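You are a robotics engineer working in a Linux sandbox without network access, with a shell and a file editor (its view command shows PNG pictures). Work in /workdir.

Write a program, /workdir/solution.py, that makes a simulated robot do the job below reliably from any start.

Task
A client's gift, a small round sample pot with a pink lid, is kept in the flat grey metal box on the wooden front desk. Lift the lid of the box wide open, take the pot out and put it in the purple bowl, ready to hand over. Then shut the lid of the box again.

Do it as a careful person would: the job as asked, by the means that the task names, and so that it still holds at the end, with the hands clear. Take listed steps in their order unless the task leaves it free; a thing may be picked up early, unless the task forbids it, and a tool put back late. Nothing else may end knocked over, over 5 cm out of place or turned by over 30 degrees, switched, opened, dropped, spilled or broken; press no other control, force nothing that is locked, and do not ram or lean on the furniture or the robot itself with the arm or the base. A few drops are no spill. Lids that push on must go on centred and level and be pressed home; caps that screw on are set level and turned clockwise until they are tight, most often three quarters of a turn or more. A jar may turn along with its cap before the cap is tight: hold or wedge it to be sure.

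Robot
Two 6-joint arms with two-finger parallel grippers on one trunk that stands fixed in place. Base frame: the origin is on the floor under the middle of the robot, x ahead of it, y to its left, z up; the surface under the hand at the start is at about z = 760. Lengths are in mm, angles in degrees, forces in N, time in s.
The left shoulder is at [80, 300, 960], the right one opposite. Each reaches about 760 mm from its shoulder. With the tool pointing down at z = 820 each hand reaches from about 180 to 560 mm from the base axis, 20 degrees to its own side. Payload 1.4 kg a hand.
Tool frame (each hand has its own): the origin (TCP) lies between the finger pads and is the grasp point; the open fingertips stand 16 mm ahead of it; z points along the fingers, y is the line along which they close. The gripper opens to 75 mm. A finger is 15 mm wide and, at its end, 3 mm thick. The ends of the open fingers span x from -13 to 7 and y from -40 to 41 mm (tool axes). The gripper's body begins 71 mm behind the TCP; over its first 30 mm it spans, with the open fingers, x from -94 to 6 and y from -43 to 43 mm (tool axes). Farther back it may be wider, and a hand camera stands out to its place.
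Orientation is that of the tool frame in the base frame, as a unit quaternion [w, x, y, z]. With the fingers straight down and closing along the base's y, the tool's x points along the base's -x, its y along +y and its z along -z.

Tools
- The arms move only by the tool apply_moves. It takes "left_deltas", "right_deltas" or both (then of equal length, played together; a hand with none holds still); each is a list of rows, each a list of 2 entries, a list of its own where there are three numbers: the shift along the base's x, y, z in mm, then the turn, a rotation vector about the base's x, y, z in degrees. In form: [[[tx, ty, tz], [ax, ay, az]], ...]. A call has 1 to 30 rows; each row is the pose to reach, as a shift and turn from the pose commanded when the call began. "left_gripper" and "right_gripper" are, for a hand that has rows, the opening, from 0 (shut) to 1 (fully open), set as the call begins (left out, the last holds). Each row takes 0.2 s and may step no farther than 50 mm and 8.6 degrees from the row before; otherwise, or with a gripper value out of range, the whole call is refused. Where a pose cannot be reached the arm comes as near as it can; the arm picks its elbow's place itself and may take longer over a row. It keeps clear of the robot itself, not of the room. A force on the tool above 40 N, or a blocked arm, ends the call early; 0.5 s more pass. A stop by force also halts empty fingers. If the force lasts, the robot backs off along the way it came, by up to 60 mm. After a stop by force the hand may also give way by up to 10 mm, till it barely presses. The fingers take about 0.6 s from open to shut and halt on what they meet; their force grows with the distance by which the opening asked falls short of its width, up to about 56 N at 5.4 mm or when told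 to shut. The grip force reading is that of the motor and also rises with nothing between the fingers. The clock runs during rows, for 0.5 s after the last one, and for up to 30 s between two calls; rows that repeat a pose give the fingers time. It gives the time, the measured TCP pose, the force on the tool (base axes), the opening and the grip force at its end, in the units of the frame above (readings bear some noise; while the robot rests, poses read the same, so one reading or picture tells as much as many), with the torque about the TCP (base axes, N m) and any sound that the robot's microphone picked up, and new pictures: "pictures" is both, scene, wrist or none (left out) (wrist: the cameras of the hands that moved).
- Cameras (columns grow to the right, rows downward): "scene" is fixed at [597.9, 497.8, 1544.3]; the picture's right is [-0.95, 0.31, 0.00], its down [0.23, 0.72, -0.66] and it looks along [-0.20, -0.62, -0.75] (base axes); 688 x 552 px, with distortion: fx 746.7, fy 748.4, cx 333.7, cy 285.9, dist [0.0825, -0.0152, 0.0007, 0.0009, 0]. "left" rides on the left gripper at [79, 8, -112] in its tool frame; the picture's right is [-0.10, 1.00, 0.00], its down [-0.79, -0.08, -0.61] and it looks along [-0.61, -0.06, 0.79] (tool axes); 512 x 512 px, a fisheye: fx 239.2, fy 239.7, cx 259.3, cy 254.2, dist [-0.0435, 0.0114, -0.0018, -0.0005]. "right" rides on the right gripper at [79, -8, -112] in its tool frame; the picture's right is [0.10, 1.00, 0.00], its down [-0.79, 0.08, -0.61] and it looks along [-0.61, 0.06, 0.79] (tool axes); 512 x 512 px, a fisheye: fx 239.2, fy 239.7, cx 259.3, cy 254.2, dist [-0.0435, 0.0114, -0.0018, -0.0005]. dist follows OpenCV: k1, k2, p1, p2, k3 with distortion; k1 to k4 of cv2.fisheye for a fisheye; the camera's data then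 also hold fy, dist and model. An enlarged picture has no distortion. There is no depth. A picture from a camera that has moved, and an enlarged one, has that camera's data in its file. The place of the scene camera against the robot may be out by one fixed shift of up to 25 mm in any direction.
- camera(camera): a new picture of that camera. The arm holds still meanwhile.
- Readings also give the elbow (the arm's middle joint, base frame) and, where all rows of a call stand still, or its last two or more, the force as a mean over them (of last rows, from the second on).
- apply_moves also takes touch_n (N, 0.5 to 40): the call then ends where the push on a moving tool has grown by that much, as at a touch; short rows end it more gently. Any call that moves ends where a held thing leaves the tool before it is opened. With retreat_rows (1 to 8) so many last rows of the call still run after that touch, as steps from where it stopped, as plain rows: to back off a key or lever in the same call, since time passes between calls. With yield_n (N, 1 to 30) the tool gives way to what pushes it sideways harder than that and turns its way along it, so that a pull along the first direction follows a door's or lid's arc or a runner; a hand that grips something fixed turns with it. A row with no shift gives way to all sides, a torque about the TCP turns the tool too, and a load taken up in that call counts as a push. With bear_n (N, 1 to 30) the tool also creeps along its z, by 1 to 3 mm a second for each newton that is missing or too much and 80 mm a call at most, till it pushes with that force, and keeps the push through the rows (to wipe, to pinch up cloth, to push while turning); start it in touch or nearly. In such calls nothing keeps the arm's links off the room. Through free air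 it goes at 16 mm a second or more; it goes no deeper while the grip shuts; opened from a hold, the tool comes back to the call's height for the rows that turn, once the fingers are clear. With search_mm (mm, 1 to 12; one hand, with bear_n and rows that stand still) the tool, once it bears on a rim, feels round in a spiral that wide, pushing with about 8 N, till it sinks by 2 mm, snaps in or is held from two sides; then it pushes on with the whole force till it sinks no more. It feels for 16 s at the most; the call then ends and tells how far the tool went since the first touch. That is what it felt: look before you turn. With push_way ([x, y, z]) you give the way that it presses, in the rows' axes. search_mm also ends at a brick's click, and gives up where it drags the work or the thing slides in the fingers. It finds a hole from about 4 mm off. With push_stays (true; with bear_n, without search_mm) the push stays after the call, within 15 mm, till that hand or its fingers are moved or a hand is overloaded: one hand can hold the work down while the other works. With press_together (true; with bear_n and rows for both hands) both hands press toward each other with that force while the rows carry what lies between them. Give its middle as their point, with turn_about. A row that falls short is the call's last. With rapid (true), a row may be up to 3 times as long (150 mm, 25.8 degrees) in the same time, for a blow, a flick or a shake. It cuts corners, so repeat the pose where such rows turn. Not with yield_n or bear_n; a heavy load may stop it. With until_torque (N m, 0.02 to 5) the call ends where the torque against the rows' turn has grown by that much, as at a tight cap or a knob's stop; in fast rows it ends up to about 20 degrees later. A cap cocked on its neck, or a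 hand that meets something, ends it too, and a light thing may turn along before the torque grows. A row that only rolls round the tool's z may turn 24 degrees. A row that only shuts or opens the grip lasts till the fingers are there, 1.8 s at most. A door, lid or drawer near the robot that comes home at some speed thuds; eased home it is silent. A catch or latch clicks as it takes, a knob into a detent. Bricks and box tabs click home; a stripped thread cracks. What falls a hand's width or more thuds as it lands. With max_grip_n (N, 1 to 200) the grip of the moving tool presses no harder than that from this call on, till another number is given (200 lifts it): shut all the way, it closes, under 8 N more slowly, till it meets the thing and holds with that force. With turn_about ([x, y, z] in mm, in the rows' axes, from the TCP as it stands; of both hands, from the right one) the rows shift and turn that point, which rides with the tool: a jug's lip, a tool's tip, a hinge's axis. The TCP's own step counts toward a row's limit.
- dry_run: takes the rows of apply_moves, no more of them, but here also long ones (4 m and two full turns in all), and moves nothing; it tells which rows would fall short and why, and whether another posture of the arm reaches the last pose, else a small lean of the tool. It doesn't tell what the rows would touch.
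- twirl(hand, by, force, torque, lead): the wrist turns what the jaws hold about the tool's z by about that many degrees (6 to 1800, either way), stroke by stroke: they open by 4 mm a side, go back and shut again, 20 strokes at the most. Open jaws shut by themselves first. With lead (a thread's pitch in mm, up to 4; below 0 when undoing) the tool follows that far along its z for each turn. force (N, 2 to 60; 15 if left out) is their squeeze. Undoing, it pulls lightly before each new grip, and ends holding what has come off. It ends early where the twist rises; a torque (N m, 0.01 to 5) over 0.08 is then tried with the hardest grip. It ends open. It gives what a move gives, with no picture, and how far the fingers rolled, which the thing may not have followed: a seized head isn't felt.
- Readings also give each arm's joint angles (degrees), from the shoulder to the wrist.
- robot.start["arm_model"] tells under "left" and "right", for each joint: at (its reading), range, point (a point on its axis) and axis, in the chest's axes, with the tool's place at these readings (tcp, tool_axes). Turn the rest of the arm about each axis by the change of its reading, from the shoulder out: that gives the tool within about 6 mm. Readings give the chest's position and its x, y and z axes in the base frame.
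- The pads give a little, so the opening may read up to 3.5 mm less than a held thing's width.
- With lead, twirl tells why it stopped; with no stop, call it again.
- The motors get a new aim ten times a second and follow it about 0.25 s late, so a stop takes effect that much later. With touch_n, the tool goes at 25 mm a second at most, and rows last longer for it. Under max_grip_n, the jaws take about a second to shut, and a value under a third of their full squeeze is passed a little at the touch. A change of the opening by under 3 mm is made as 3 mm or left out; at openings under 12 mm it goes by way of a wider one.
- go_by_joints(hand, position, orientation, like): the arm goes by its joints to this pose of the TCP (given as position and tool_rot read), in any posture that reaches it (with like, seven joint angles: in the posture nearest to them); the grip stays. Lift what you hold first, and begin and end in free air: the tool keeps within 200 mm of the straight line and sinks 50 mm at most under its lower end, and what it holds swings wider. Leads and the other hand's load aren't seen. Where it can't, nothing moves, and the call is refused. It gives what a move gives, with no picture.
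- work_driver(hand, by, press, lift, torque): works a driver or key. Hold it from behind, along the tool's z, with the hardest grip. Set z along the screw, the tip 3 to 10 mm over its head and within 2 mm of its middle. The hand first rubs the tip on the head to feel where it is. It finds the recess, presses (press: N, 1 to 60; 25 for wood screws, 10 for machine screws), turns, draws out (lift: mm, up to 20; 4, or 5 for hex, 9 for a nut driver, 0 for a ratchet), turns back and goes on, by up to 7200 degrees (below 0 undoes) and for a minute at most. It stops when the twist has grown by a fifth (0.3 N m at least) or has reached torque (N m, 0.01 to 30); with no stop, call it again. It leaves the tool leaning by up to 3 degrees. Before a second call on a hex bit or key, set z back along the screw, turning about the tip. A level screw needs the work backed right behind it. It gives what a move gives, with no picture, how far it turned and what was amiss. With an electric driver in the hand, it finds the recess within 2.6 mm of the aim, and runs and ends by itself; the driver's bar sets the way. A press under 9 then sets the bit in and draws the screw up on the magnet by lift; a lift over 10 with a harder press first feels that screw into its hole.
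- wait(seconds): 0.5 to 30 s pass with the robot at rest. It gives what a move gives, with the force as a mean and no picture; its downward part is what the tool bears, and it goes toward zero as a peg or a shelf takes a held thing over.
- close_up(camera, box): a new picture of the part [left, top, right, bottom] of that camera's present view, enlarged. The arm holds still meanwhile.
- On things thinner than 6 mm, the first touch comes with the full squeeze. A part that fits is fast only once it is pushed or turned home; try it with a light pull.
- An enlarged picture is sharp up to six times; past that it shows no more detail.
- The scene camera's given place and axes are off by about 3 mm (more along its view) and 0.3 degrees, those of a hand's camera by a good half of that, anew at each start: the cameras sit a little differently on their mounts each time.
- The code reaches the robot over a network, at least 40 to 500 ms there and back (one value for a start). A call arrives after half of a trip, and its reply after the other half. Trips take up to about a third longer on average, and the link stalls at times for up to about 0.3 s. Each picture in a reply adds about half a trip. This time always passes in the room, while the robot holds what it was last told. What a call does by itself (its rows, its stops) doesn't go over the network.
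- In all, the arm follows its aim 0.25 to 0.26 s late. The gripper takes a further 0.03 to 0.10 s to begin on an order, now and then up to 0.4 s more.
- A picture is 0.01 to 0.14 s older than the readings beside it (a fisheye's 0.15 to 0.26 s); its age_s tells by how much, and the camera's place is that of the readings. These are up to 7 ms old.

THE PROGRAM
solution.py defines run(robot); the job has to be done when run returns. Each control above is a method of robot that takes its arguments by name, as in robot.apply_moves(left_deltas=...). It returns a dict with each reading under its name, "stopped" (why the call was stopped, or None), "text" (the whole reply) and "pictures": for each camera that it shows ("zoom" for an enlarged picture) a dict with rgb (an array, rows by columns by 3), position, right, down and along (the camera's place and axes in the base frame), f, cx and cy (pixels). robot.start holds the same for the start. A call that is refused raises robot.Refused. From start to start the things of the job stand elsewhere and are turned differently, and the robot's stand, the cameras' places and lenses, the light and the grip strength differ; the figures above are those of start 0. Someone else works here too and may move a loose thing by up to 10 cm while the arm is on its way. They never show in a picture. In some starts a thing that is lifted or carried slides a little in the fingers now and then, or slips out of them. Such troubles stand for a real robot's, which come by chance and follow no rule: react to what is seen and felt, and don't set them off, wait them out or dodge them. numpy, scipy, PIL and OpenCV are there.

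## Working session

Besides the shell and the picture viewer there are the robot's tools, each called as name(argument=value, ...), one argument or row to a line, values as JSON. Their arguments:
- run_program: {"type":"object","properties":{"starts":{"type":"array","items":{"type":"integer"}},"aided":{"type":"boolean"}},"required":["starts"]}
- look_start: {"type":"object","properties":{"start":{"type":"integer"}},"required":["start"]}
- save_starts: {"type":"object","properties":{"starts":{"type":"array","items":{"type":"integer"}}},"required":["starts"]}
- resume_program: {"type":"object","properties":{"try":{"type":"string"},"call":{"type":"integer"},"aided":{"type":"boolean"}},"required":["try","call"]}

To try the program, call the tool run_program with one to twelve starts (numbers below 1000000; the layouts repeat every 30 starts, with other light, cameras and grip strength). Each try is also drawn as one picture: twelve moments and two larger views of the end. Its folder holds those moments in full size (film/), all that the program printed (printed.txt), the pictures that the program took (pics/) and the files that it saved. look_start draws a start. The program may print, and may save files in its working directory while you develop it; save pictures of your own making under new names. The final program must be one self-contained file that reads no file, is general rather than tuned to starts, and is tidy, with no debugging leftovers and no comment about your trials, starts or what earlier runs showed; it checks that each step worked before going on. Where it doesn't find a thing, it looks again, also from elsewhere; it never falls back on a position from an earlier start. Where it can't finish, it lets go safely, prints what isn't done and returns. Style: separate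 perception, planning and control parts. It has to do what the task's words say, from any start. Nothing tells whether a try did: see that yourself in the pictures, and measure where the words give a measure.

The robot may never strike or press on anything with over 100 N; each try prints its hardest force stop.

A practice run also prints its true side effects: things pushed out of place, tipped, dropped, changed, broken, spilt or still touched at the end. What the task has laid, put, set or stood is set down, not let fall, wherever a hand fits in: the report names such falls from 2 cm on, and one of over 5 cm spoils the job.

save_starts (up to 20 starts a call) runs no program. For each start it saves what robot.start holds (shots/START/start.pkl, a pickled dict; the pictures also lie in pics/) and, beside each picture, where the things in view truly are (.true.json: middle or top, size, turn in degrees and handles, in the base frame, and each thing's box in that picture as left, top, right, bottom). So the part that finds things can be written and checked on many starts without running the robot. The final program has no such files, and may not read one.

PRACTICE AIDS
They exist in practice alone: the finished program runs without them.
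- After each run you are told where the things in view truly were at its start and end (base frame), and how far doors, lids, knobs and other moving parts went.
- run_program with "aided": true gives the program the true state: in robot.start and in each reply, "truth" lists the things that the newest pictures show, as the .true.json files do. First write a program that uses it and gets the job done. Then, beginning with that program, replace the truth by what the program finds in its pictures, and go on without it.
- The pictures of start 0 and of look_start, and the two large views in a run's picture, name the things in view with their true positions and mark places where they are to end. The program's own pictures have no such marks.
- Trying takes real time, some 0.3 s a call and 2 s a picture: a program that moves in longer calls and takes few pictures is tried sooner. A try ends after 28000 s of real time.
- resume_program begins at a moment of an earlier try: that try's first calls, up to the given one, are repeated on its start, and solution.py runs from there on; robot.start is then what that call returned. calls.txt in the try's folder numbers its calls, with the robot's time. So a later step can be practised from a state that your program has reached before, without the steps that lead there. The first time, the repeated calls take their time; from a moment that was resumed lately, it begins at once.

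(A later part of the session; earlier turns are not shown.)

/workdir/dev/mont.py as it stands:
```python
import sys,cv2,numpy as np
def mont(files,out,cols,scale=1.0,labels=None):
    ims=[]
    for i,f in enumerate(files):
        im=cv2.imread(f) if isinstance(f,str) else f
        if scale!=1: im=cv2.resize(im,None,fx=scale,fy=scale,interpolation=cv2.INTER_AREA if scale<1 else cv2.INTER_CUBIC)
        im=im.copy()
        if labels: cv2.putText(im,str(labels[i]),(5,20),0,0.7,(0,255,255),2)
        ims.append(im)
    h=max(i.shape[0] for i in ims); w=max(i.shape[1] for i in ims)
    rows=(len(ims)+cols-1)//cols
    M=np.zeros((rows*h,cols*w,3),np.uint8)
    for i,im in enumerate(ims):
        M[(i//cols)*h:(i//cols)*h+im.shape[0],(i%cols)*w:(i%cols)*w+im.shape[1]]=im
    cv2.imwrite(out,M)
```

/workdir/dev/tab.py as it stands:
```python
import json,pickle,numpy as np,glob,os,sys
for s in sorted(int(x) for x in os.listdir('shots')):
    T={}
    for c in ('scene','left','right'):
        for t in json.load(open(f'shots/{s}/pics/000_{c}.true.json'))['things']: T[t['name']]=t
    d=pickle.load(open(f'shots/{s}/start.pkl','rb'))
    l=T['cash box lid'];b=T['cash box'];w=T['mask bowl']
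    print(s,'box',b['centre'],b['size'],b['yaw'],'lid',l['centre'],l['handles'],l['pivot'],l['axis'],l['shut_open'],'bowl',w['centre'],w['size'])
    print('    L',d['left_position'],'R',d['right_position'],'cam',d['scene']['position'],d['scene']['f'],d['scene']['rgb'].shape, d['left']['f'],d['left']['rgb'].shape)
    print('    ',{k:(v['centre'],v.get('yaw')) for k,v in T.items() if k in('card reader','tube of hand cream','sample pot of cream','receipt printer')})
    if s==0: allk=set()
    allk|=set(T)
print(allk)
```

```bash
cd /workdir; sed -i "s/d\['scene'\]/d['pictures']['scene']/g; s/d\['left'\]/d['pictures']['left']/g" dev/tab.py; python3 dev/tab.py
```

```text
0 box [580.0, 121.0, 786.0] [250.0, 168.0, 53.0] -90.0 lid [578.0, 121.0, 836.0] [[493.0, 121.0, 820.0]] [666.0, 121.0, 814.0] [0.0, 1.0, 0.0] [0.0, 105.0] bowl [464.0, -100.0, 788.0] [104.0, 101.0, 56.0]
    L [394.0, 299.9, 892.9] R [396.7, -302.6, 884.2] cam [ 597.9  497.8 1544.3] 746.7 (552, 688, 3) 239.2 (512, 512, 3)
     {'tube of hand cream': ([570.0, 350.0, 825.0], -100.0), 'card reader': ([584.0, 88.0, 804.0], 180.0), 'receipt printer': ([770.0, -280.0, 824.0], -90.0)}
1 box [530.0, 121.0, 786.0] [250.0, 168.0, 53.0] -90.0 lid [528.0, 121.0, 836.0] [[443.0, 121.0, 820.0]] [616.0, 121.0, 814.0] [0.0, 1.0, 0.0] [0.0, 105.0] bowl [447.0, -90.0, 788.0] [104.0, 101.0, 56.0]
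    L [397.0, 300.7, 884.9] R [397.7, -303.0, 884.4] cam [ 679.1 -535.1 1450.9] 746.7 (552, 688, 3) 239.2 (512, 512, 3)
     {'tube of hand cream': ([520.0, 350.0, 825.0], -100.0), 'card reader': ([534.0, 88.0, 804.0], 180.0), 'receipt printer': ([720.0, -280.0, 824.0], -90.0)}
2 box [480.0, 121.0, 786.0] [250.0, 168.0, 53.0] -90.0 lid [478.0, 121.0, 836.0] [[393.0, 121.0, 820.0]] [566.0, 121.0, 814.0] [0.0, 1.0, 0.0] [0.0, 105.0] bowl [406.0, -194.0, 788.0] [104.0, 101.0, 56.0]
    L [394.2, 302.8, 890.4] R [396.6, -301.5, 884.3] cam [ 530.9  479.1 1565.6] 726.1 (552, 688, 3) 239.2 (512, 512, 3)
     {'tube of hand cream': ([470.0, 350.0, 825.0], -100.0), 'card reader': ([484.0, 88.0, 804.0], 180.0), 'receipt printer': ([670.0, -280.0, 824.0], -90.0)}
3 box [530.0, 121.0, 786.0] [250.0, 168.0, 53.0] -90.0 lid [528.0, 121.0, 836.0] [[443.0, 121.0, 820.0]] [616.0, 121.0, 814.0] [0.0, 1.0, 0.0] [0.0, 105.0] bowl [471.0, -179.0, 788.0] [104.0, 101.0, 56.0]
    L [393.5, 300.7, 892.4] R [395.9, -300.8, 884.7] cam [ 221.4  418.1 1614.4] 611.2 (552, 688, 3) 239.2 (512, 512, 3)
     {'tube of hand cream': ([520.0, 350.0, 825.0], -100.0), 'card reader': ([534.0, 88.0, 804.0], 180.0), 'receipt printer': ([720.0, -280.0, 824.0], -90.0)}
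4 box [530.0, 121.0, 786.0] [250.0, 168.0, 53.0] -90.0 lid [528.0, 121.0, 836.0] [[443.0, 121.0, 820.0]] [616.0, 121.0, 814.0] [0.0, 1.0, 0.0] [0.0, 105.0] bowl [467.0, -97.0, 788.0] [104.0, 101.0, 56.0]
    L [398.0, 300.1, 885.2] R [397.6, -300.6, 884.3] cam [ 305.7  453.9 1601.8] 653.4 (552, 688, 3) 239.2 (512, 512, 3)
     {'tube of hand cream': ([520.0, 350.0, 825.0], -100.0), 'card reader': ([534.0, 88.0, 804.0], 180.0), 'receipt printer': ([720.0, -280.0, 824.0], -90.0)}
5 box [530.0, 71.0, 786.0] [250.0, 168.0, 53.0] -90.0 lid [528.0, 71.0, 836.0] [[443.0, 71.0, 820.0]] [616.0, 71.0, 814.0] [0.0, 1.0, 0.0] [0.0, 105.0] bowl [422.0, -177.0, 788.0] [104.0, 101.0, 56.0]
    L [398.0, 302.0, 885.5] R [398.1, -302.5, 884.6] cam [ 228.6  424.6 1615.3] 616.8 (552, 688, 3) 239.2 (512, 512, 3)
     {'tube of hand cream': ([520.0, 300.0, 825.0], -100.0), 'card reader': ([534.0, 38.0, 804.0], 180.0), 'receipt printer': ([720.0, -330.0, 824.0], -90.0)}
6 box [530.0, 121.0, 786.0] [250.0, 168.0, 53.0] -90.0 lid [528.0, 121.0, 836.0] [[443.0, 121.0, 820.0]] [616.0, 121.0, 814.0] [0.0, 1.0, 0.0] [0.0, 105.0] bowl [451.0, -134.0, 788.0] [104.0, 101.0, 56.0]
    L [396.3, 301.4, 886.2] R [398.3, -300.6, 885.8] cam [ 525.3  463.9 1584. ] 740.4 (552, 688, 3) 239.2 (512, 512, 3)
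     {'tube of hand cream': ([520.0, 350.0, 825.0], -100.0), 'card reader': ([534.0, 88.0, 804.0], 180.0), 'receipt printer': ([720.0, -280.0, 824.0], -90.0)}
7 box [580.0, 121.0, 786.0] [250.0, 168.0, 53.0] -90.0 lid [578.0, 121.0, 836.0] [[493.0, 121.0, 820.0]] [666.0, 121.0, 814.0] [0.0, 1.0, 0.0] [0.0, 105.0] bowl [495.0, -171.0, 788.0] [104.0, 101.0, 56.0]
    L [393.1, 299.3, 889.4] R [397.0, -302.0, 883.9] cam [ -41.7  418.  1912.5] 746.7 (552, 688, 3) 239.2 (512, 512, 3)
     {'tube of hand cream': ([570.0, 350.0, 825.0], -100.0), 'card reader': ([584.0, 88.0, 804.0], 180.0), 'receipt printer': ([770.0, -280.0, 824.0], -90.0)}
8 box [480.0, 171.0, 786.0] [250.0, 168.0, 53.0] -90.0 lid [478.0, 171.0, 836.0] [[393.0, 171.0, 820.0]] [566.0, 171.0, 814.0] [0.0, 1.0, 0.0] [0.0, 105.0] bowl [380.0, -139.0, 788.0] [104.0, 101.0, 56.0]
    L [397.3, 299.7, 886.4] R [398.7, -300.4, 885.8] cam [-219.3 -762.  1615.6] 746.7 (552, 688, 3) 239.2 (512, 512, 3)
     {'tube of hand cream': ([470.0, 400.0, 825.0], -100.0), 'card reader': ([484.0, 138.0, 804.0], 180.0), 'receipt printer': ([670.0, -230.0, 824.0], -90.0)}
9 box [480.0, 121.0, 786.0] [250.0, 168.0, 53.0] -90.0 lid [478.0, 121.0, 836.0] [[393.0, 121.0, 820.0]] [566.0, 121.0, 814.0] [0.0, 1.0, 0.0] [0.0, 105.0] bowl [490.0, -210.0, 788.0] [104.0, 101.0, 56.0]
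    L [398.1, 299.6, 884.7] R [396.6, -303.1, 884.2] cam [  559.7 -1210.1  1904.2] 746.7 (552, 688, 3) 239.2 (512, 512, 3)
     {'tube of hand cream': ([470.0, 350.0, 825.0], -100.0), 'card reader': ([484.0, 88.0, 804.0], 180.0), 'receipt printer': ([670.0, -280.0, 824.0], -90.0)}
10 box [580.0, 71.0, 786.0] [250.0, 168.0, 53.0] -90.0 lid [578.0, 71.0, 836.0] [[493.0, 71.0, 820.0]] [666.0, 71.0, 814.0] [0.0, 1.0, 0.0] [0.0, 105.0] bowl [556.0, -183.0, 788.0] [104.0, 101.0, 56.0]
    L [395.3, 299.3, 893.3] R [398.4, -302.2, 884.4] cam [ 629.2 -772.5 1774.7] 746.7 (552, 688, 3) 239.2 (512, 512, 3)
     {'tube of hand cream': ([570.0, 300.0, 825.0], -100.0), 'card reader': ([584.0, 38.0, 804.0], 180.0), 'receipt printer': ([770.0, -330.0, 824.0], -90.0)}
11 box [580.0, 121.0, 786.0] [250.0, 168.0, 53.0] -90.0 lid [578.0, 121.0, 836.0] [[493.0, 121.0, 820.0]] [666.0, 121.0, 814.0] [0.0, 1.0, 0.0] [0.0, 105.0] bowl [542.0, -210.0, 788.0] [104.0, 101.0, 56.0]
    L [397.6, 299.7, 885.1] R [398.7, -301.0, 884.4] cam [ 738.4 -375.5 1590.8] 639.2 (552, 688, 3) 239.2 (512, 512, 3)
     {'tube of hand cream': ([570.0, 350.0, 825.0], -100.0), 'card reader': ([584.0, 88.0, 804.0], 180.0), 'receipt printer': ([770.0, -280.0, 824.0], -90.0)}
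12 box [530.0, 121.0, 786.0] [250.0, 168.0, 53.0] -90.0 lid [528.0, 121.0, 836.0] [[443.0, 121.0, 820.0]] [616.0, 121.0, 814.0] [0.0, 1.0, 0.0] [0.0, 105.0] bowl [462.0, -107.0, 788.0] [104.0, 101.0, 56.0]
    L [397.5, 299.5, 885.9] R [397.2, -300.8, 885.0] cam [ 654.   597.5 1373.3] 741.3 (552, 688, 3) 239.2 (512, 512, 3)
     {'tube of hand cream': ([520.0, 350.0, 825.0], -100.0), 'card reader': ([534.0, 88.0, 804.0], 180.0), 'receipt printer': ([720.0, -280.0, 824.0], -90.0)}
13 box [480.0, 171.0, 786.0] [250.0, 168.0, 53.0] -90.0 lid [478.0, 171.0, 836.0] [[393.0, 171.0, 820.0]] [566.0, 171.0, 814.0] [0.0, 1.0, 0.0] [0.0, 105.0] bowl [382.0, -56.0, 788.0] [104.0, 101.0, 56.0]
    L [399.7, 300.6, 885.3] R [398.0, -300.8, 883.9] cam [ 628.  -481.6 1525.5] 746.7 (552, 688, 3) 239.2 (512, 512, 3)
     {'tube of hand cream': ([470.0, 400.0, 825.0], -100.0), 'card reader': ([484.0, 138.0, 804.0], 180.0), 'receipt printer': ([670.0, -230.0, 824.0], -90.0)}
14 box [530.0, 121.0, 786.0] [250.0, 168.0, 53.0] -90.0 lid [528.0, 121.0, 836.0] [[443.0, 121.0, 820.0]] [616.0, 121.0, 814.0] [0.0, 1.0, 0.0] [0.0, 105.0] bowl [542.0, -114.0, 788.0] [104.0, 101.0, 56.0]
    L [397.1, 300.6, 885.7] R [397.6, -302.9, 884.6] cam [  66.5  275.4 1624. ] 746.7 (552, 688, 3) 239.2 (512, 512, 3)
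     {'tube of hand cream': ([520.0, 350.0, 825.0], -100.0), 'card reader': ([534.0, 88.0, 804.0], 180.0), 'receipt printer': ([720.0, -280.0, 824.0], -90.0)}
15 box [480.0, 121.0, 786.0] [250.0, 168.0, 53.0] -90.0 lid [478.0, 121.0, 836.0] [[393.0, 121.0, 820.0]] [566.0, 121.0, 814.0] [0.0, 1.0, 0.0] [0.0, 105.0] bowl [434.0, -158.0, 788.0] [104.0, 101.0, 56.0]
    L [397.5, 301.1, 885.3] R [398.0, -303.1, 884.5] cam [ -59.5  343.5 1561.3] 746.7 (552, 688, 3) 239.2 (512, 512, 3)
     {'tube of hand cream': ([470.0, 350.0, 825.0], -100.0), 'card reader': ([484.0, 88.0, 804.0], 180.0), 'receipt printer': ([670.0, -280.0, 824.0], -90.0)}
16 box [480.0, 121.0, 786.0] [250.0, 168.0, 53.0] -90.0 lid [478.0, 121.0, 836.0] [[393.0, 121.0, 820.0]] [566.0, 121.0, 814.0] [0.0, 1.0, 0.0] [0.0, 105.0] bowl [482.0, -84.0, 788.0] [104.0, 101.0, 56.0]
    L [397.6, 299.8, 884.6] R [397.9, -301.7, 883.0] cam [ 579.   421.4 1590.9] 746.7 (552, 688, 3) 239.2 (512, 512, 3)
     {'tube of hand cream': ([470.0, 350.0, 825.0], -100.0), 'card reader': ([484.0, 88.0, 804.0], 180.0), 'receipt printer': ([670.0, -280.0, 824.0], -90.0)}
17 box [480.0, 71.0, 786.0] [250.0, 168.0, 53.0] -90.0 lid [478.0, 71.0, 836.0] [[393.0, 71.0, 820.0]] [566.0, 71.0, 814.0] [0.0, 1.0, 0.0] [0.0, 105.0] bowl [473.0, -229.0, 788.0] [104.0, 101.0, 56.0]
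    L [397.9, 299.7, 885.5] R [399.4, -301.1, 884.7] cam [ 522.8  453.  1618. ] 746.7 (552, 688, 3) 239.2 (512, 512, 3)
     {'tube of hand cream': ([470.0, 300.0, 825.0], -100.0), 'receipt printer': ([670.0, -330.0, 824.0], -90.0), 'card reader': ([484.0, 38.0, 804.0], 180.0)}
18 box [530.0, 121.0, 786.0] [250.0, 168.0, 53.0] -90.0 lid [528.0, 121.0, 836.0] [[443.0, 121.0, 820.0]] [616.0, 121.0, 814.0] [0.0, 1.0, 0.0] [0.0, 105.0] bowl [532.0, -207.0, 788.0] [104.0, 101.0, 56.0]
    L [397.8, 297.1, 886.4] R [397.8, -300.2, 884.9] cam [ 645.4  434.7 1580. ] 697.1 (552, 688, 3) 239.2 (512, 512, 3)
     {'tube of hand cream': ([520.0, 350.0, 825.0], -100.0), 'card reader': ([534.0, 88.0, 804.0], 180.0), 'receipt printer': ([720.0, -280.0, 824.0], -90.0)}
19 box [530.0, 171.0, 786.0] [250.0, 168.0, 53.0] -90.0 lid [528.0, 171.0, 836.0] [[443.0, 171.0, 820.0]] [616.0, 171.0, 814.0] [0.0, 1.0, 0.0] [0.0, 105.0] bowl [478.0, -142.0, 788.0] [104.0, 101.0, 56.0]
    L [397.2, 300.5, 886.1] R [397.8, -300.6, 884.9] cam [ 666.  -859.8 1660. ] 746.7 (552, 688, 3) 239.2 (512, 512, 3)
     {'tube of hand cream': ([520.0, 400.0, 825.0], -100.0), 'card reader': ([534.0, 138.0, 804.0], 180.0), 'receipt printer': ([720.0, -230.0, 824.0], -90.0)}
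{'front desk right top drawer', 'front desk left top drawer', 'aroma diffuser lid', 'dust cloth', 'card reader', 'body tape measure', 'jar of sugar scrub', 'aroma diffuser power switch', 'receipt printer', 'cash box lid', 'mask bowl', 'tissue box', 'receipt printer paper lid', 'aroma diffuser', 'cash box', 'gift card', 'tube of hand cream', 'receipt printer feed button'}
```

```bash
cd /workdir; cat > dev/kin.py <<'E'
import pickle,numpy as np
from scipy.spatial.transform import Rotation as Rot
from scipy.optimize import least_squares
D=pickle.load(open('/workdir/shots/0/start.pkl','rb'))
def fk(hand,q,model=None,full=False):
    m=(model or D['arm_model'])[hand]
    R=np.eye(3);t=np.zeros(3);pts=[]
    for i in range(7):
        a=np.array(m['axis'][i]);p=np.array(m['point'][i])
        pts.append(R@p+t+[0,0,960])
        if np.linalg.norm(a)<.5: continue
        Ri=Rot.from_rotvec(a/np.linalg.norm(a)*np.radians(q[i]-m['at'][i])).as_matrix()
        t=R@(p-Ri@p)+t;R=R@Ri
    P=R@np.array(m['tcp'])+t+[0,0,960];RR=R@np.array(m['tool_axes']).T
    return (P,RR,np.array(pts)) if full else (P,RR)
def tool(pitch,yaw=0,roll=0):
    R0=np.diag([-1.,1,-1])
    return (Rot.from_euler('z',yaw,degrees=True)*Rot.from_euler('y',-pitch,degrees=True)).as_matrix()@R0@Rot.from_euler('z',roll,degrees=True).as_matrix()
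def ik(hand,P,R,q0=None):
    m=D['arm_model'][hand];idx=[0,1,3,4,5,6]
    lo=np.array([m['range'][i][0] for i in idx]);hi=np.array([m['range'][i][1] for i in idx])
    x0=np.array(m['at'] if q0 is None else q0)[idx]
    def f(x):
        q=np.zeros(7);q[idx]=x;p,r=fk(hand,q)
        return np.r_[p-P,Rot.from_matrix(r@R.T).as_rotvec()*200]
    s=least_squares(f,np.clip(x0,lo+.1,hi-.1),bounds=(lo,hi));q=np.zeros(7);q[idx]=s.x
    return q,np.linalg.norm(s.fun)
if __name__=='__main__':
    np.set_printoptions(precision=0,suppress=True)
    for bx in(480,580):
      for by in (71,171):
        for name,P,pit,yaw,roll in [('view',(bx-150,by,980),30,0,0),('tab45',(bx-87,by,820),45,0,0),('tab60',(bx-87,by,820),60,0,0),('tab80r',(bx-87,by,820),80,0,90),('tab0',(bx-87,by,820),0,0,0),('open45',(bx+130,by,980),45,0,0),('open60',(bx+130,by,980),60,0,0),('open90',(bx+130,by,980),90,0,0),('pot0',(bx,by+90,790),0,0,0),('pot15',(bx,by+90,790),15,0,0),('pot25',(bx,by+90,790),25,0,0)]:
            q,e=ik('left',np.array(P,float),tool(pit,yaw,roll));print(bx,by,name,q,round(e,1))
E
python3 dev/kin.py
python3 - <<'E'
import cv2
im=cv2.imread('/workdir/shots/14/pics/000_scene.png')[230:500,50:360]
im2=cv2.imread('/workdir/shots/1/pics/000_scene.png')[280:550,330:640]
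import numpy as np
cv2.imwrite('/workdir/dev/a.png',cv2.resize(np.hstack([im,im2]),None,fx=3,fy=3,interpolation=cv2.INTER_CUBIC))
E
```

```text
480 71 view [ 46.   5.   0. 101.  52. 111.  41.] 0.0
480 71 tab45 [ 43.  21.   0. 128.  -5. 119.  33.] 0.0
480 71 tab60 [ 47.  23.   0. 139. -31. 130.  28.] 0.0
480 71 tab80r [ 58.  52.   0. 137. -80. 147. -74.] 0.0
480 71 tab0 [31. 44.  0. 80. 56. 90. 31.] 0.0
480 71 open45 [ 26.  50.   0.  42.  46. 108.  19.] 0.0
480 71 open60 [ 28.  36.   0.  76.  12. 114.  15.] 0.0
480 71 open90 [ 31.  35.   0. 106. -51. 121.  -0.] 0.0
480 71 pot0 [17. 57.  0. 63. 60. 90. 17.] 0.0
480 71 pot15 [18. 43.  0. 88. 34. 95. 18.] 0.0
480 71 pot25 [ 20.  37.   0. 102.  17.  98.  18.] 0.0
480 171 view [ 30. -10.   0. 116.  48. 104.  26.] 0.0
480 171 tab45 [ 28.  11.   0. 144. -16. 109.  20.] 0.0
480 171 tab60 [ 31.  15.   0. 156. -47. 117.  17.] 0.0
480 171 tab80r [ 46.  46.   0. 153. -88. 137. -74.] 18.6
480 171 tab0 [19. 36.  0. 95. 49. 90. 19.] 0.0
480 171 open45 [ 16.  37.   0.  65.  35. 101.  11.] 0.0
480 171 open60 [ 17.  27.   0.  90.   4. 104.   9.] 0.0
480 171 open90 [ 19.  28.   0. 118. -56. 109.  -0.] 0.0
480 171 pot0 [ 5. 53.  0. 72. 55. 90.  5.] 0.0
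480 171 pot15 [ 5. 39.  0. 96. 30. 91.  5.] 0.0
480 171 pot25 [  6.  33.   0. 109.  13.  92.   5.] 0.0
580 71 view [ 35.  21.   0.  82.  52. 107.  31.] 0.0
580 71 tab45 [ 33.  34.   0. 107.  -1. 113.  25.] 0.0
580 71 tab60 [ 36.  34.   0. 121. -29. 121.  20.] 0.0
580 71 tab80r [ 45.  56.   0. 121. -73. 135. -80.] 0.0
580 71 tab0 [26. 79.  0. 14. 87. 90. 26.] 1.8
580 71 open45 [ 22.  69.   0.  14.  45. 105.  14.] 42.7
580 71 open60 [ 23.  70.   0.  14.  37. 110.  12.] 5.9
580 71 open90 [ 25.  52.   0.  74. -37. 115.  -0.] 0.0
580 71 pot0 [14. 82.  0. 14. 77. 90. 14.] 31.7
580 71 pot15 [15. 70.  0. 38. 58. 94. 14.] 0.0
580 71 pot25 [16. 56.  0. 66. 34. 97. 14.] 0.0
580 171 view [ 22.   9.   0.  97.  46. 101.  19.] 0.0
580 171 tab45 [ 20.  26.   0. 121. -11. 104.  15.] 0.0
580 171 tab60 [ 23.  27.   0. 135. -40. 109.  12.] 0.0
580 171 tab80r [ 33.  54.   0. 137. -88. 122. -83.] 0.9
580 171 tab0 [15. 58.  0. 54. 68. 90. 15.] 0.0
580 171 open45 [13. 67.  0. 14. 50. 99.  9.] 23.6
580 171 open60 [ 14.  52.   0.  48.  21. 102.   7.] 0.0
580 171 open90 [ 15.  45.   0.  88. -43. 105.  -0.] 0.0
580 171 pot0 [ 4. 82.  0. 14. 79. 90.  4.] 21.8
580 171 pot15 [ 4. 63.  0. 52. 50. 91.  4.] 0.0
580 171 pot25 [ 5. 52.  0. 75. 29. 92.  4.] 0.0
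```

View /workdir/dev/a.png

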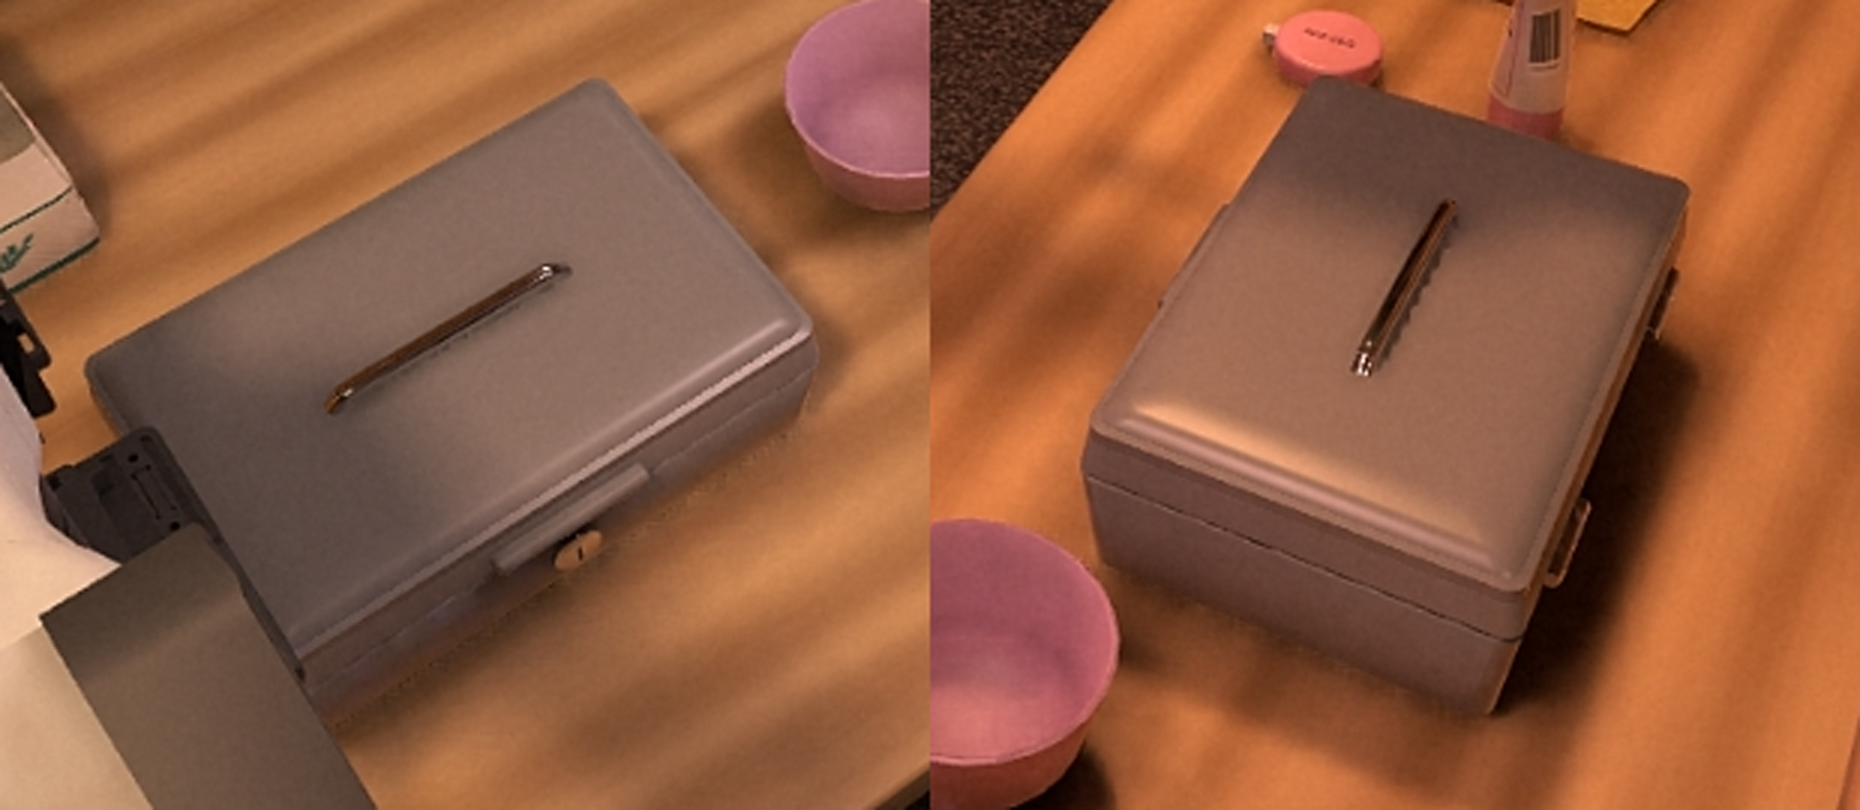

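```bash
cd /workdir; cat > dev/lib0.py <<'E'
import numpy as np, pickle, time
from scipy.spatial.transform import Rotation as Rot
np.set_printoptions(precision=1,suppress=True,linewidth=200)
def tool(pitch,yaw=0,roll=0):
    R0=np.diag([-1.,1,-1])
    return (Rot.from_euler('z',yaw,degrees=True)*Rot.from_euler('y',-pitch,degrees=True)).as_matrix()@R0@Rot.from_euler('z',roll,degrees=True).as_matrix()
def q2R(q): return Rot.from_quat([q[1],q[2],q[3],q[0]]).as_matrix()
LOG=[]
class Arm:
    def __init__(s,robot,hand):
        s.r=robot;s.h=hand;s.upd(robot.start);s.cp=s.p.copy();s.cR=s.R.copy()
    def upd(s,o):
        s.o=o;s.p=np.array(o[s.h+'_position']);s.R=q2R(o[s.h+'_tool_rot'])
    def path(s,poses,step=35,astep=7,grip=None,**kw):
        rows=[];p0,R0=s.cp,s.cR
        for p,R in poses:
            p=np.array(p,float)
            rv=Rot.from_matrix(R@R0.T).as_rotvec()
            n=max(1,int(np.ceil(max(np.linalg.norm(p-p0)/step,np.degrees(np.linalg.norm(rv))/astep))))
            for i in range(1,n+1): rows.append((p0+(p-p0)*i/n,Rot.from_rotvec(rv*i/n).as_matrix()@R0))
            p0,R0=p,R
        while rows:
            ch,rows=rows[:30],rows[30:]
            d=[[list(map(float,p-s.cp)),list(map(float,Rot.from_matrix(R@s.cR.T).as_rotvec(degrees=True)))] for p,R in ch]
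            a={s.h+'_deltas':d};a.update(kw)
            if rows: a.pop('pictures',None)
            if grip is not None:a[s.h+'_gripper']=grip
            o=s.r.apply_moves(**a);s.upd(o);s.cp,s.cR=ch[-1];LOG.append(o)
            print(s.h,'t',o['clock'],'cmd',s.cp,'err',s.p-s.cp,'rot',Rot.from_matrix(s.R@s.cR.T).as_rotvec(degrees=True),'F',o[s.h+'_wrist_force'],'gap',o[s.h+'_finger_gap'],o['stopped'])
            if o['stopped']:
                print(o['text']);s.cp=s.p.copy();s.cR=s.R.copy();break
        return o
    def go(s,p,R,**kw): return s.path([(p,R)],**kw)
def truth(o,name):
    t=o['truth']
    if isinstance(t,dict):t=t['things']
    for x in t:
        if x['name']==name:return x
E
cat > dev/e1.py <<'E'
def run(robot):
    print(type(robot.start['truth']))
    lid=truth(robot.start,'cash box lid');H=np.array(lid['handles'][0]);print(H)
    L=Arm(robot,'left')
    L.go([380,300,1000],tool(0))
    o=L.go([H[0]-30,H[1],1020],tool(15),pictures='both');print(o['text']);print(o.keys())
    o=L.go([H[0]-50,H[1],950],tool(40),pictures='both')
    o=L.go([H[0]-50,H[1],880],tool(60),pictures='both')
    robot.close_up(camera='left',box=[160,100,360,300])
    o=L.go([H[0]-60,H[1],840],tool(60),pictures='both')
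    o=robot.close_up(camera='left',box=[160,130,360,330]);print(o['text'],{k:v for k,v in o['pictures']['zoom'].items() if k!='rgb'},o['pictures']['zoom']['rgb'].shape)
    o=L.go([H[0]-60,H[1],840],tool(60),grip=0)
    o=L.go([H[0]-60,H[1],840],tool(60),grip=0,pictures='both')
    o=L.go([H[0]-40,H[1]+170,880],tool(50,-40),grip=1,pictures='both')
    o=robot.close_up(camera='left',box=[160,100,360,300])
    pickle.dump(LOG,open('log.pkl','wb'))
E
cat dev/lib0.py dev/e1.py > solution.py
```

```text
(no output)
```

run_program(
  starts=[0],
  aided=true,
)

```text
start 0: the program ran to its end; ended at 11 s after 11 calls; force stops 0; side effects: none; picture: runs/002_start0/film.png
truly, at the start (base frame, mm): cash box lid middle [578.0, 121.0, 836.0], turned to -0.0 degrees (shut 0.0, open 105.0); mask bowl middle [464.0, -100.0, 788.0], turned -77.0 degrees; gift card middle [470.0, -310.0, 760.0], turned -100.0 degrees; body tape measure middle [466.0, 350.0, 768.0], turned -180.0 degrees; tube of hand cream middle [570.0, 350.0, 825.0], turned -100.0 degrees; cash box middle [580.0, 121.0, 786.0], turned -90.0 degrees; receipt printer feed button middle [699.0, -325.0, 891.0], slid to -0.0 (shut 0.0, open 2.0); dust cloth middle [512.0, 548.0, 763.0], its own corners [[422.0, 660.0, 763.0], [399.0, 464.0, 764.0], [596.0, 440.0, 764.0], [619.0, 636.0, 764.0]], 100% lying open; card reader middle [584.0, 88.0, 804.0], turned 180.0 degrees; front desk right top drawer middle [540.0, -450.0, 621.0], slid to 0.0 (shut 0.0, open 343.0); front desk left top drawer middle [540.0, 490.0, 621.0], slid to 0.0 (shut 0.0, open 343.0); receipt printer middle [770.0, -280.0, 824.0], turned -90.0 degrees; aroma diffuser power switch middle [675.0, -546.0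, 786.0], turned to -7.0 degrees (shut -7.0, open 7.0); receipt printer paper lid middle [795.0, -280.0, 879.0], turned to -0.0 degrees (shut 0.0, open 95.0); aroma diffuser lid middle [753.0, -520.0, 879.0], turned to -0.0 degrees (shut 0.0, open 100.0); aroma diffuser middle [746.0, -520.0, 815.0], turned -90.0 degrees
truly, at the end (base frame, mm): cash box lid middle [578.0, 121.0, 836.0], turned to -0.0 degrees (shut 0.0, open 105.0); mask bowl middle [464.0, -100.0, 788.0], turned -77.0 degrees; body tape measure middle [466.0, 350.0, 768.0], turned -180.0 degrees; gift card middle [470.0, -310.0, 760.0], turned -100.0 degrees; tube of hand cream middle [570.0, 350.0, 825.0], turned -100.0 degrees; lid of the jar of sugar scrub middle [592.0, 206.0, 814.0], turned -178.0 degrees; jar of sugar scrub middle [592.0, 205.0, 791.0], turned -178.0 degrees; cash box middle [580.0, 121.0, 786.0], turned -90.0 degrees; card reader middle [584.0, 88.0, 804.0], turned 180.0 degrees; dust cloth middle [512.0, 548.0, 763.0], its own corners [[422.0, 660.0, 763.0], [399.0, 464.0, 764.0], [596.0, 440.0, 764.0], [619.0, 636.0, 764.0]], 100% lying open; receipt printer feed button middle [699.0, -325.0, 891.0], slid to -0.0 (shut 0.0, open 2.0); front desk right top drawer middle [540.0, -450.0, 621.0], slid to 0.0 (shut 0.0, open 343.0); front desk left top drawer middle [540.0, 490.0, 621.0], slid to 0.0 (shut 0.0, open 343.0); receipt printer middle [770.0, -280.0, 824.0], turned -90.0 degrees; aroma diffuser power switch middle [675.0, -546.0, 786.0], turned to -7.0 degrees (shut -7.0, open 7.0); tissue box middle [820.0, 320.0, 796.0], turned -88.0 degrees
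truly, parts that move: cash box lid turns from 0 (shut) to 105 (open) degrees: -0 at the start, -0 to -0 on the way, -0 at the end; receipt printer feed button slides from 0 (shut) to 2 (open) mm: -0 at the start, -0 to -0 on the way, -0 at the end; front desk right top drawer slides from 0 (shut) to 343 (open) mm: 0 at the start, 0 to 0 on the way, 0 at the end; front desk left top drawer slides from 0 (shut) to 343 (open) mm: 0 at the start, 0 to 0 on the way, 0 at the end; aroma diffuser power switch turns from -7 (shut) to 7 (open) degrees: -7 at the start, -7 to -7 on the way, -7 at the end; receipt printer paper lid turns from 0 (shut) to 95 (open) degrees: -0 at the start, -0 to -0 on the way, -0 at the end; aroma diffuser lid turns from 0 (shut) to 100 (open) degrees: -0 at the start, -0 to -0 on the way, -0 at the end; card reader cancel key slides from 0 (shut) to 2 (open) mm: -0 at the start, -0 to -0 on the way, -0 at the end
<class 'list'>
[493. 121. 820.]
left t 1.4 cmd [ 380.  300. 1000.] err [-0.4 -0.8 -5.2] rot [ 0.3  0.9 -0.5] F [0.1, -0.6, -1.9] gap 75.0 None
left t 3.2 cmd [ 463.  121. 1020.] err [0.5 0.7 1.3] rot [-0.3 -0.2 -0.4] F [6.5, -2.9, 3.3] gap 75.0 None
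clock: 3.2
left_position: [463.5, 121.7, 1021.3]
left_tool_rot: [0.132, 0.003, 0.991, -0.003]
left_wrist_force: [6.5, -2.9, 3.3]
left_wrist_torque: [0.03, 0.06, -0.07]
left_finger_gap: 75.0
left_gripper_force: 0.1
left_joint angles: [23.8, 40.8, 0.0, 38.4, 86.8, 95.7, 22.8]
left_elbow: [236.0, 222.0, 1160.0]
right_position: [396.7, -302.9, 884.2]
right_tool_rot: [-0.001, 0.0, 1.0, -0.003]
right_wrist_force: [-0.4, 0.0, -0.1]
right_wrist_torque: [-0.04, 0.0, -0.02]
right_finger_gap: 75.0
right_gripper_force: 0.1
right_joint angles: [-0.3, 26.9, 0.0, 93.3, 59.9, 90.4, -0.3]
right_elbow: [199.0, -301.2, 1195.8]
left joints allow a turn about the tool's z of: [140.0, -90.0]
chest position: [-0.1, -0.1, 960.1]
chest axes: [[1.0, 0.0, 0.0], [0.0, 1.0, 0.0], [0.0, 0.0, 1.0]]
dict_keys(['stopped', 'text', 'clock', 'left_position', 'left_tool_rot', 'left_wrist_force', 'left_wrist_torque', 'left_finger_gap', 'left_gripper_force', 'left_joint angles', 'left_elbow', 'right_position', 'right_tool_rot', 'right_wrist_force', 'right_wrist_torque', 'right_finger_gap', 'right_gripper_force', 'right_joint angles', 'right_elbow', "left joints allow a turn about the tool's z of", 'chest position', 'chest axes', 'truth', 'pictures'])
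left t 4.6 cmd [443. 121. 950.] err [-0.9  3.3 -7.2] rot [ 0.3  1.5 -0.1] F [1.6, 0.3, -1.1] gap 75.0 None
left t 5.9 cmd [443. 121. 880.] err [ 2.2 -0.9  6.4] rot [-0.8 -0.4 -0. ] F [1.2, 1.1, 2.9] gap 75.0 None
left t 7.1 cmd [433. 121. 840.] err [ 0.8 -1.8  3.9] rot [ 0.1 -0.1 -0.4] F [0.1, -0.4, 2.7] gap 75.0 None
2.12 times; it has an f, cx and cy of its own {'position': array([296.4, 128. , 831.8]), 'right': array([0.1, 1. , 0.1]), 'down': array([-0.1, -0.1,  1. ]), 'along': array([ 1. , -0.1,  0.1]), 'f': 506.5, 'cx': 253.7, 'cy': 325.2, 'age_s': 0.208} (512, 512, 3)
left t 8.5 cmd [433. 121. 840.] err [ 0.6 -1.3  3.9] rot [-0.2 -0.3 -0.1] F [0.6, 0.5, 2.2] gap 0.0 None
left t 9.2 cmd [433. 121. 840.] err [ 0.6 -1.3  3.8] rot [-0.2 -0.3 -0.1] F [1.3, -0.4, 1.2] gap 0.0 None
left t 11.1 cmd [453. 291. 880.] err [-2.5 -0.2 -1.3] rot [ 0.1 -0.1  0.3] F [-4.4, -2.9, -1.6] gap 75.0 None
```

```bash
cd /workdir; ls -R runs/002_start0; cat runs/002_start0/calls.txt; python3 -c "
import sys,glob; sys.path.insert(0,'dev')
from mont import *
f=sorted(glob.glob('runs/002_start0/pics/*left.png')+glob.glob('runs/002_start0/pics/*zoom.png'))[1:];print(f)
mont(f,'dev/m1.png',3,1.25,[x.split('/')[-1] for x in f])
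"
```

```text
runs/002_start0:
calls.txt
film
film.png
log.pkl
pics
printed.txt
solution.py

runs/002_start0/film:
00_0s.png
01_3s.png
02_3s.png
03_5s.png
04_6s.png
05_6s.png
06_7s.png
07_7s.png
08_9s.png
09_11s.png
10_11s.png
11_11s.png

runs/002_start0/pics:
000_left.json
000_left.png
000_right.json
000_right.png
000_scene.json
000_scene.png
002_left.json
002_left.png
002_scene.json
002_scene.png
003_left.json
003_left.png
003_scene.json
003_scene.png
004_left.json
004_left.png
004_scene.json
004_scene.png
005_zoom.json
005_zoom.png
006_left.json
006_left.png
006_scene.json
006_scene.png
007_zoom.json
007_zoom.png
009_left.json
009_left.png
009_scene.json
009_scene.png
010_left.json
010_left.png
010_scene.json
010_scene.png
011_zoom.json
011_zoom.png
1 1.4 s apply_moves
2 3.2 s apply_moves
3 4.6 s apply_moves
4 5.9 s apply_moves
5 6.1 s close_up
6 7.1 s apply_moves
7 7.2 s close_up
8 8.5 s apply_moves
9 9.2 s apply_moves
10 11.1 s apply_moves
11 11.3 s close_up
['runs/002_start0/pics/002_left.png', 'runs/002_start0/pics/003_left.png', 'runs/002_start0/pics/004_left.png', 'runs/002_start0/pics/005_zoom.png', 'runs/002_start0/pics/006_left.png', 'runs/002_start0/pics/007_zoom.png', 'runs/002_start0/pics/009_left.png', 'runs/002_start0/pics/010_left.png', 'runs/002_start0/pics/011_zoom.png']
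```

View /workdir/dev/m1.png

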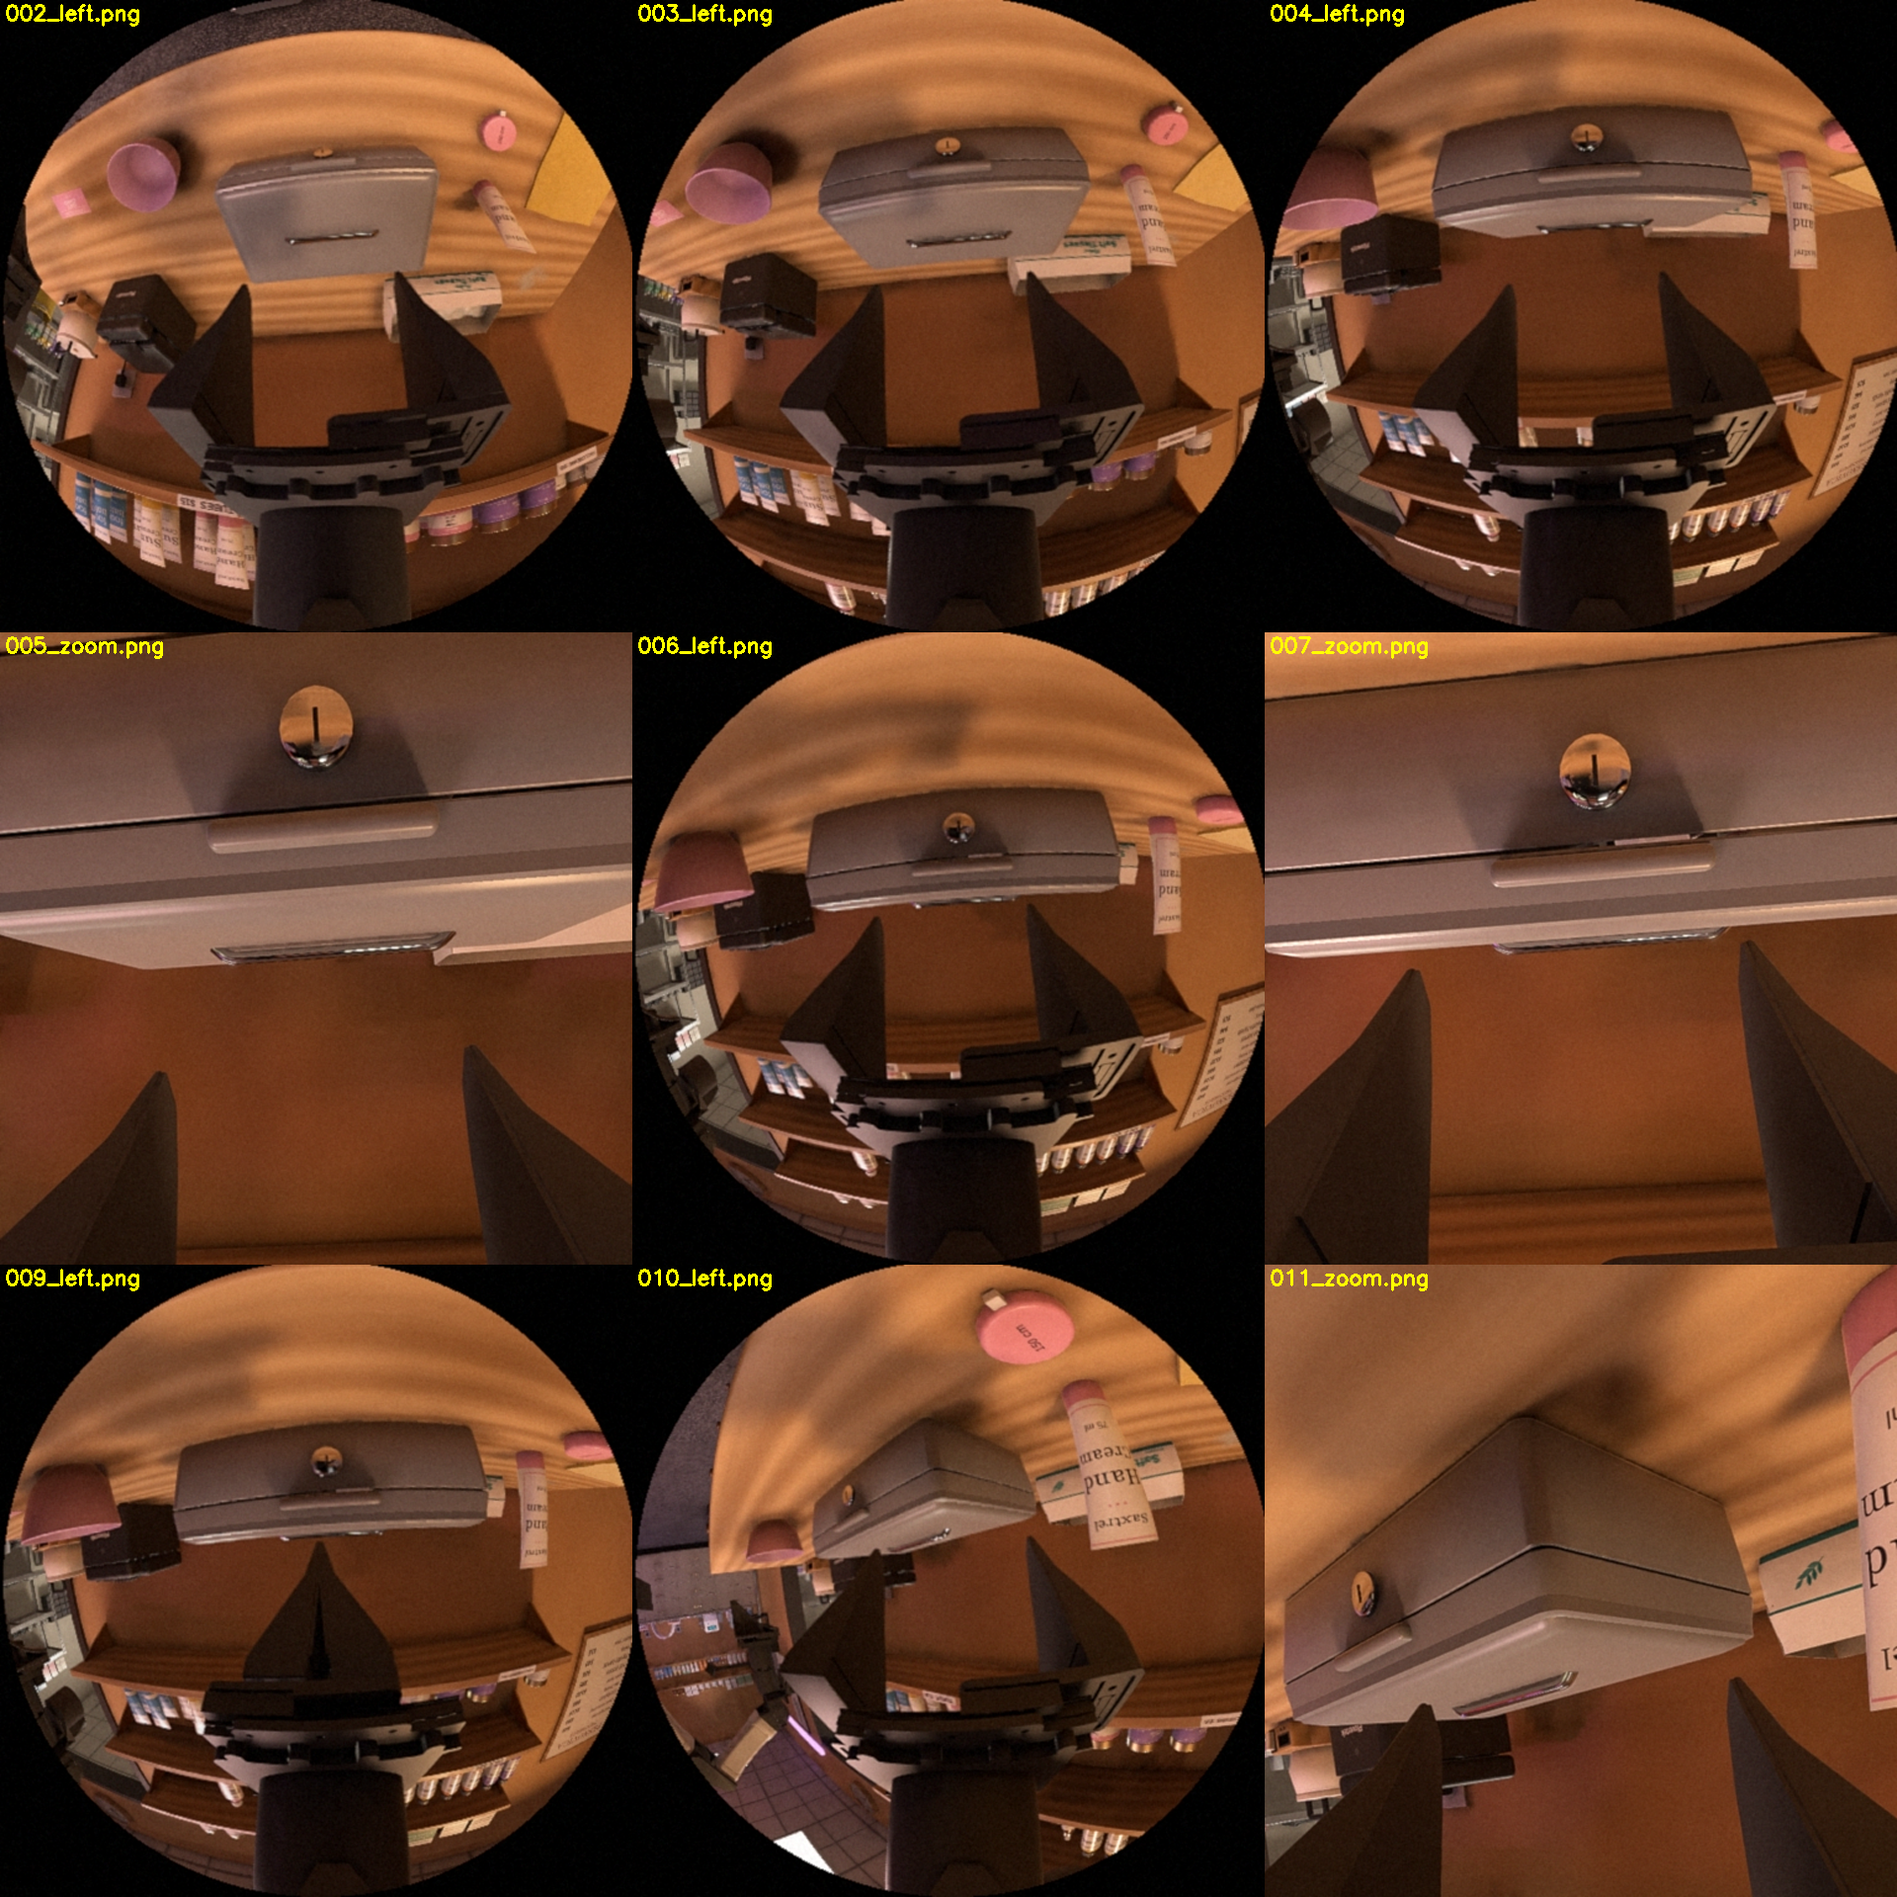

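```bash
cd /workdir; python3 -c "
import pickle
L=pickle.load(open('runs/002_start0/log.pkl','rb'))
T={}
for o in L:
    for t in o['truth']: T[t['name']]=t
for k,v in T.items():
    if any(w in k for w in ('pot','jar','card r','tissue','shelf','lid of')):print(v)
print(T.keys())
import sys,glob; sys.path.insert(0,'dev')
from mont import *
f=['runs/002_start0/pics/009_scene.png','runs/002_start0/film/09_11s.png','shots/8/pics/000_scene.png','shots/19/pics/000_scene.png']
mont(f,'dev/m1.png',2,1.3)
"
```

```text
{'name': 'card reader', 'centre': [584.0, 88.0, 804.0], 'size': [80.0, 170.0, 53.0], 'yaw': 180.0, 'tilt': 2, 'foot_top_z': [775.0, 834.0]}
{'name': 'jar of sugar scrub', 'centre': [592.0, 205.0, 791.0], 'size': [66.0, 66.0, 51.0], 'yaw': -178.0, 'tilt': 1, 'foot_top_z': [764.0, 817.0]}
{'name': 'lid of the jar of sugar scrub', 'centre': [592.0, 206.0, 814.0], 'size': [67.0, 67.0, 16.0], 'yaw': -178.0, 'tilt': 1, 'foot_top_z': [805.0, 823.0]}
{'name': 'tissue box', 'centre': [820.0, 320.0, 796.0], 'size': [232.0, 118.0, 72.0], 'yaw': -88.0, 'tilt': 0, 'foot_top_z': [760.0, 832.0]}
{'name': 'sample pot of cream', 'centre': [561.0, 142.0, 812.0], 'size': [31.0, 31.0, 19.0], 'yaw': -173.0, 'tilt': 12, 'foot_top_z': [799.0, 824.0]}
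{'name': 'card reader cancel key', 'centre': [601.0, 161.0, 802.0], 'handles': [[601.0, 162.0, 803.0]], 'moves': 'slides', 'axis': [0.03, -0.21, -0.98], 'now': -0.0, 'shut_open': [0.0, 2.0]}
dict_keys(['cash box lid', 'mask bowl', 'gift card', 'body tape measure', 'tube of hand cream', 'receipt printer feed button', 'front desk right top drawer', 'cash box', 'card reader', 'dust cloth', 'receipt printer', 'aroma diffuser power switch', 'receipt printer paper lid', 'aroma diffuser lid', 'aroma diffuser', 'front desk left top drawer', 'jar of sugar scrub', 'lid of the jar of sugar scrub', 'tissue box', 'sample pot of cream', 'card reader cancel key'])
```

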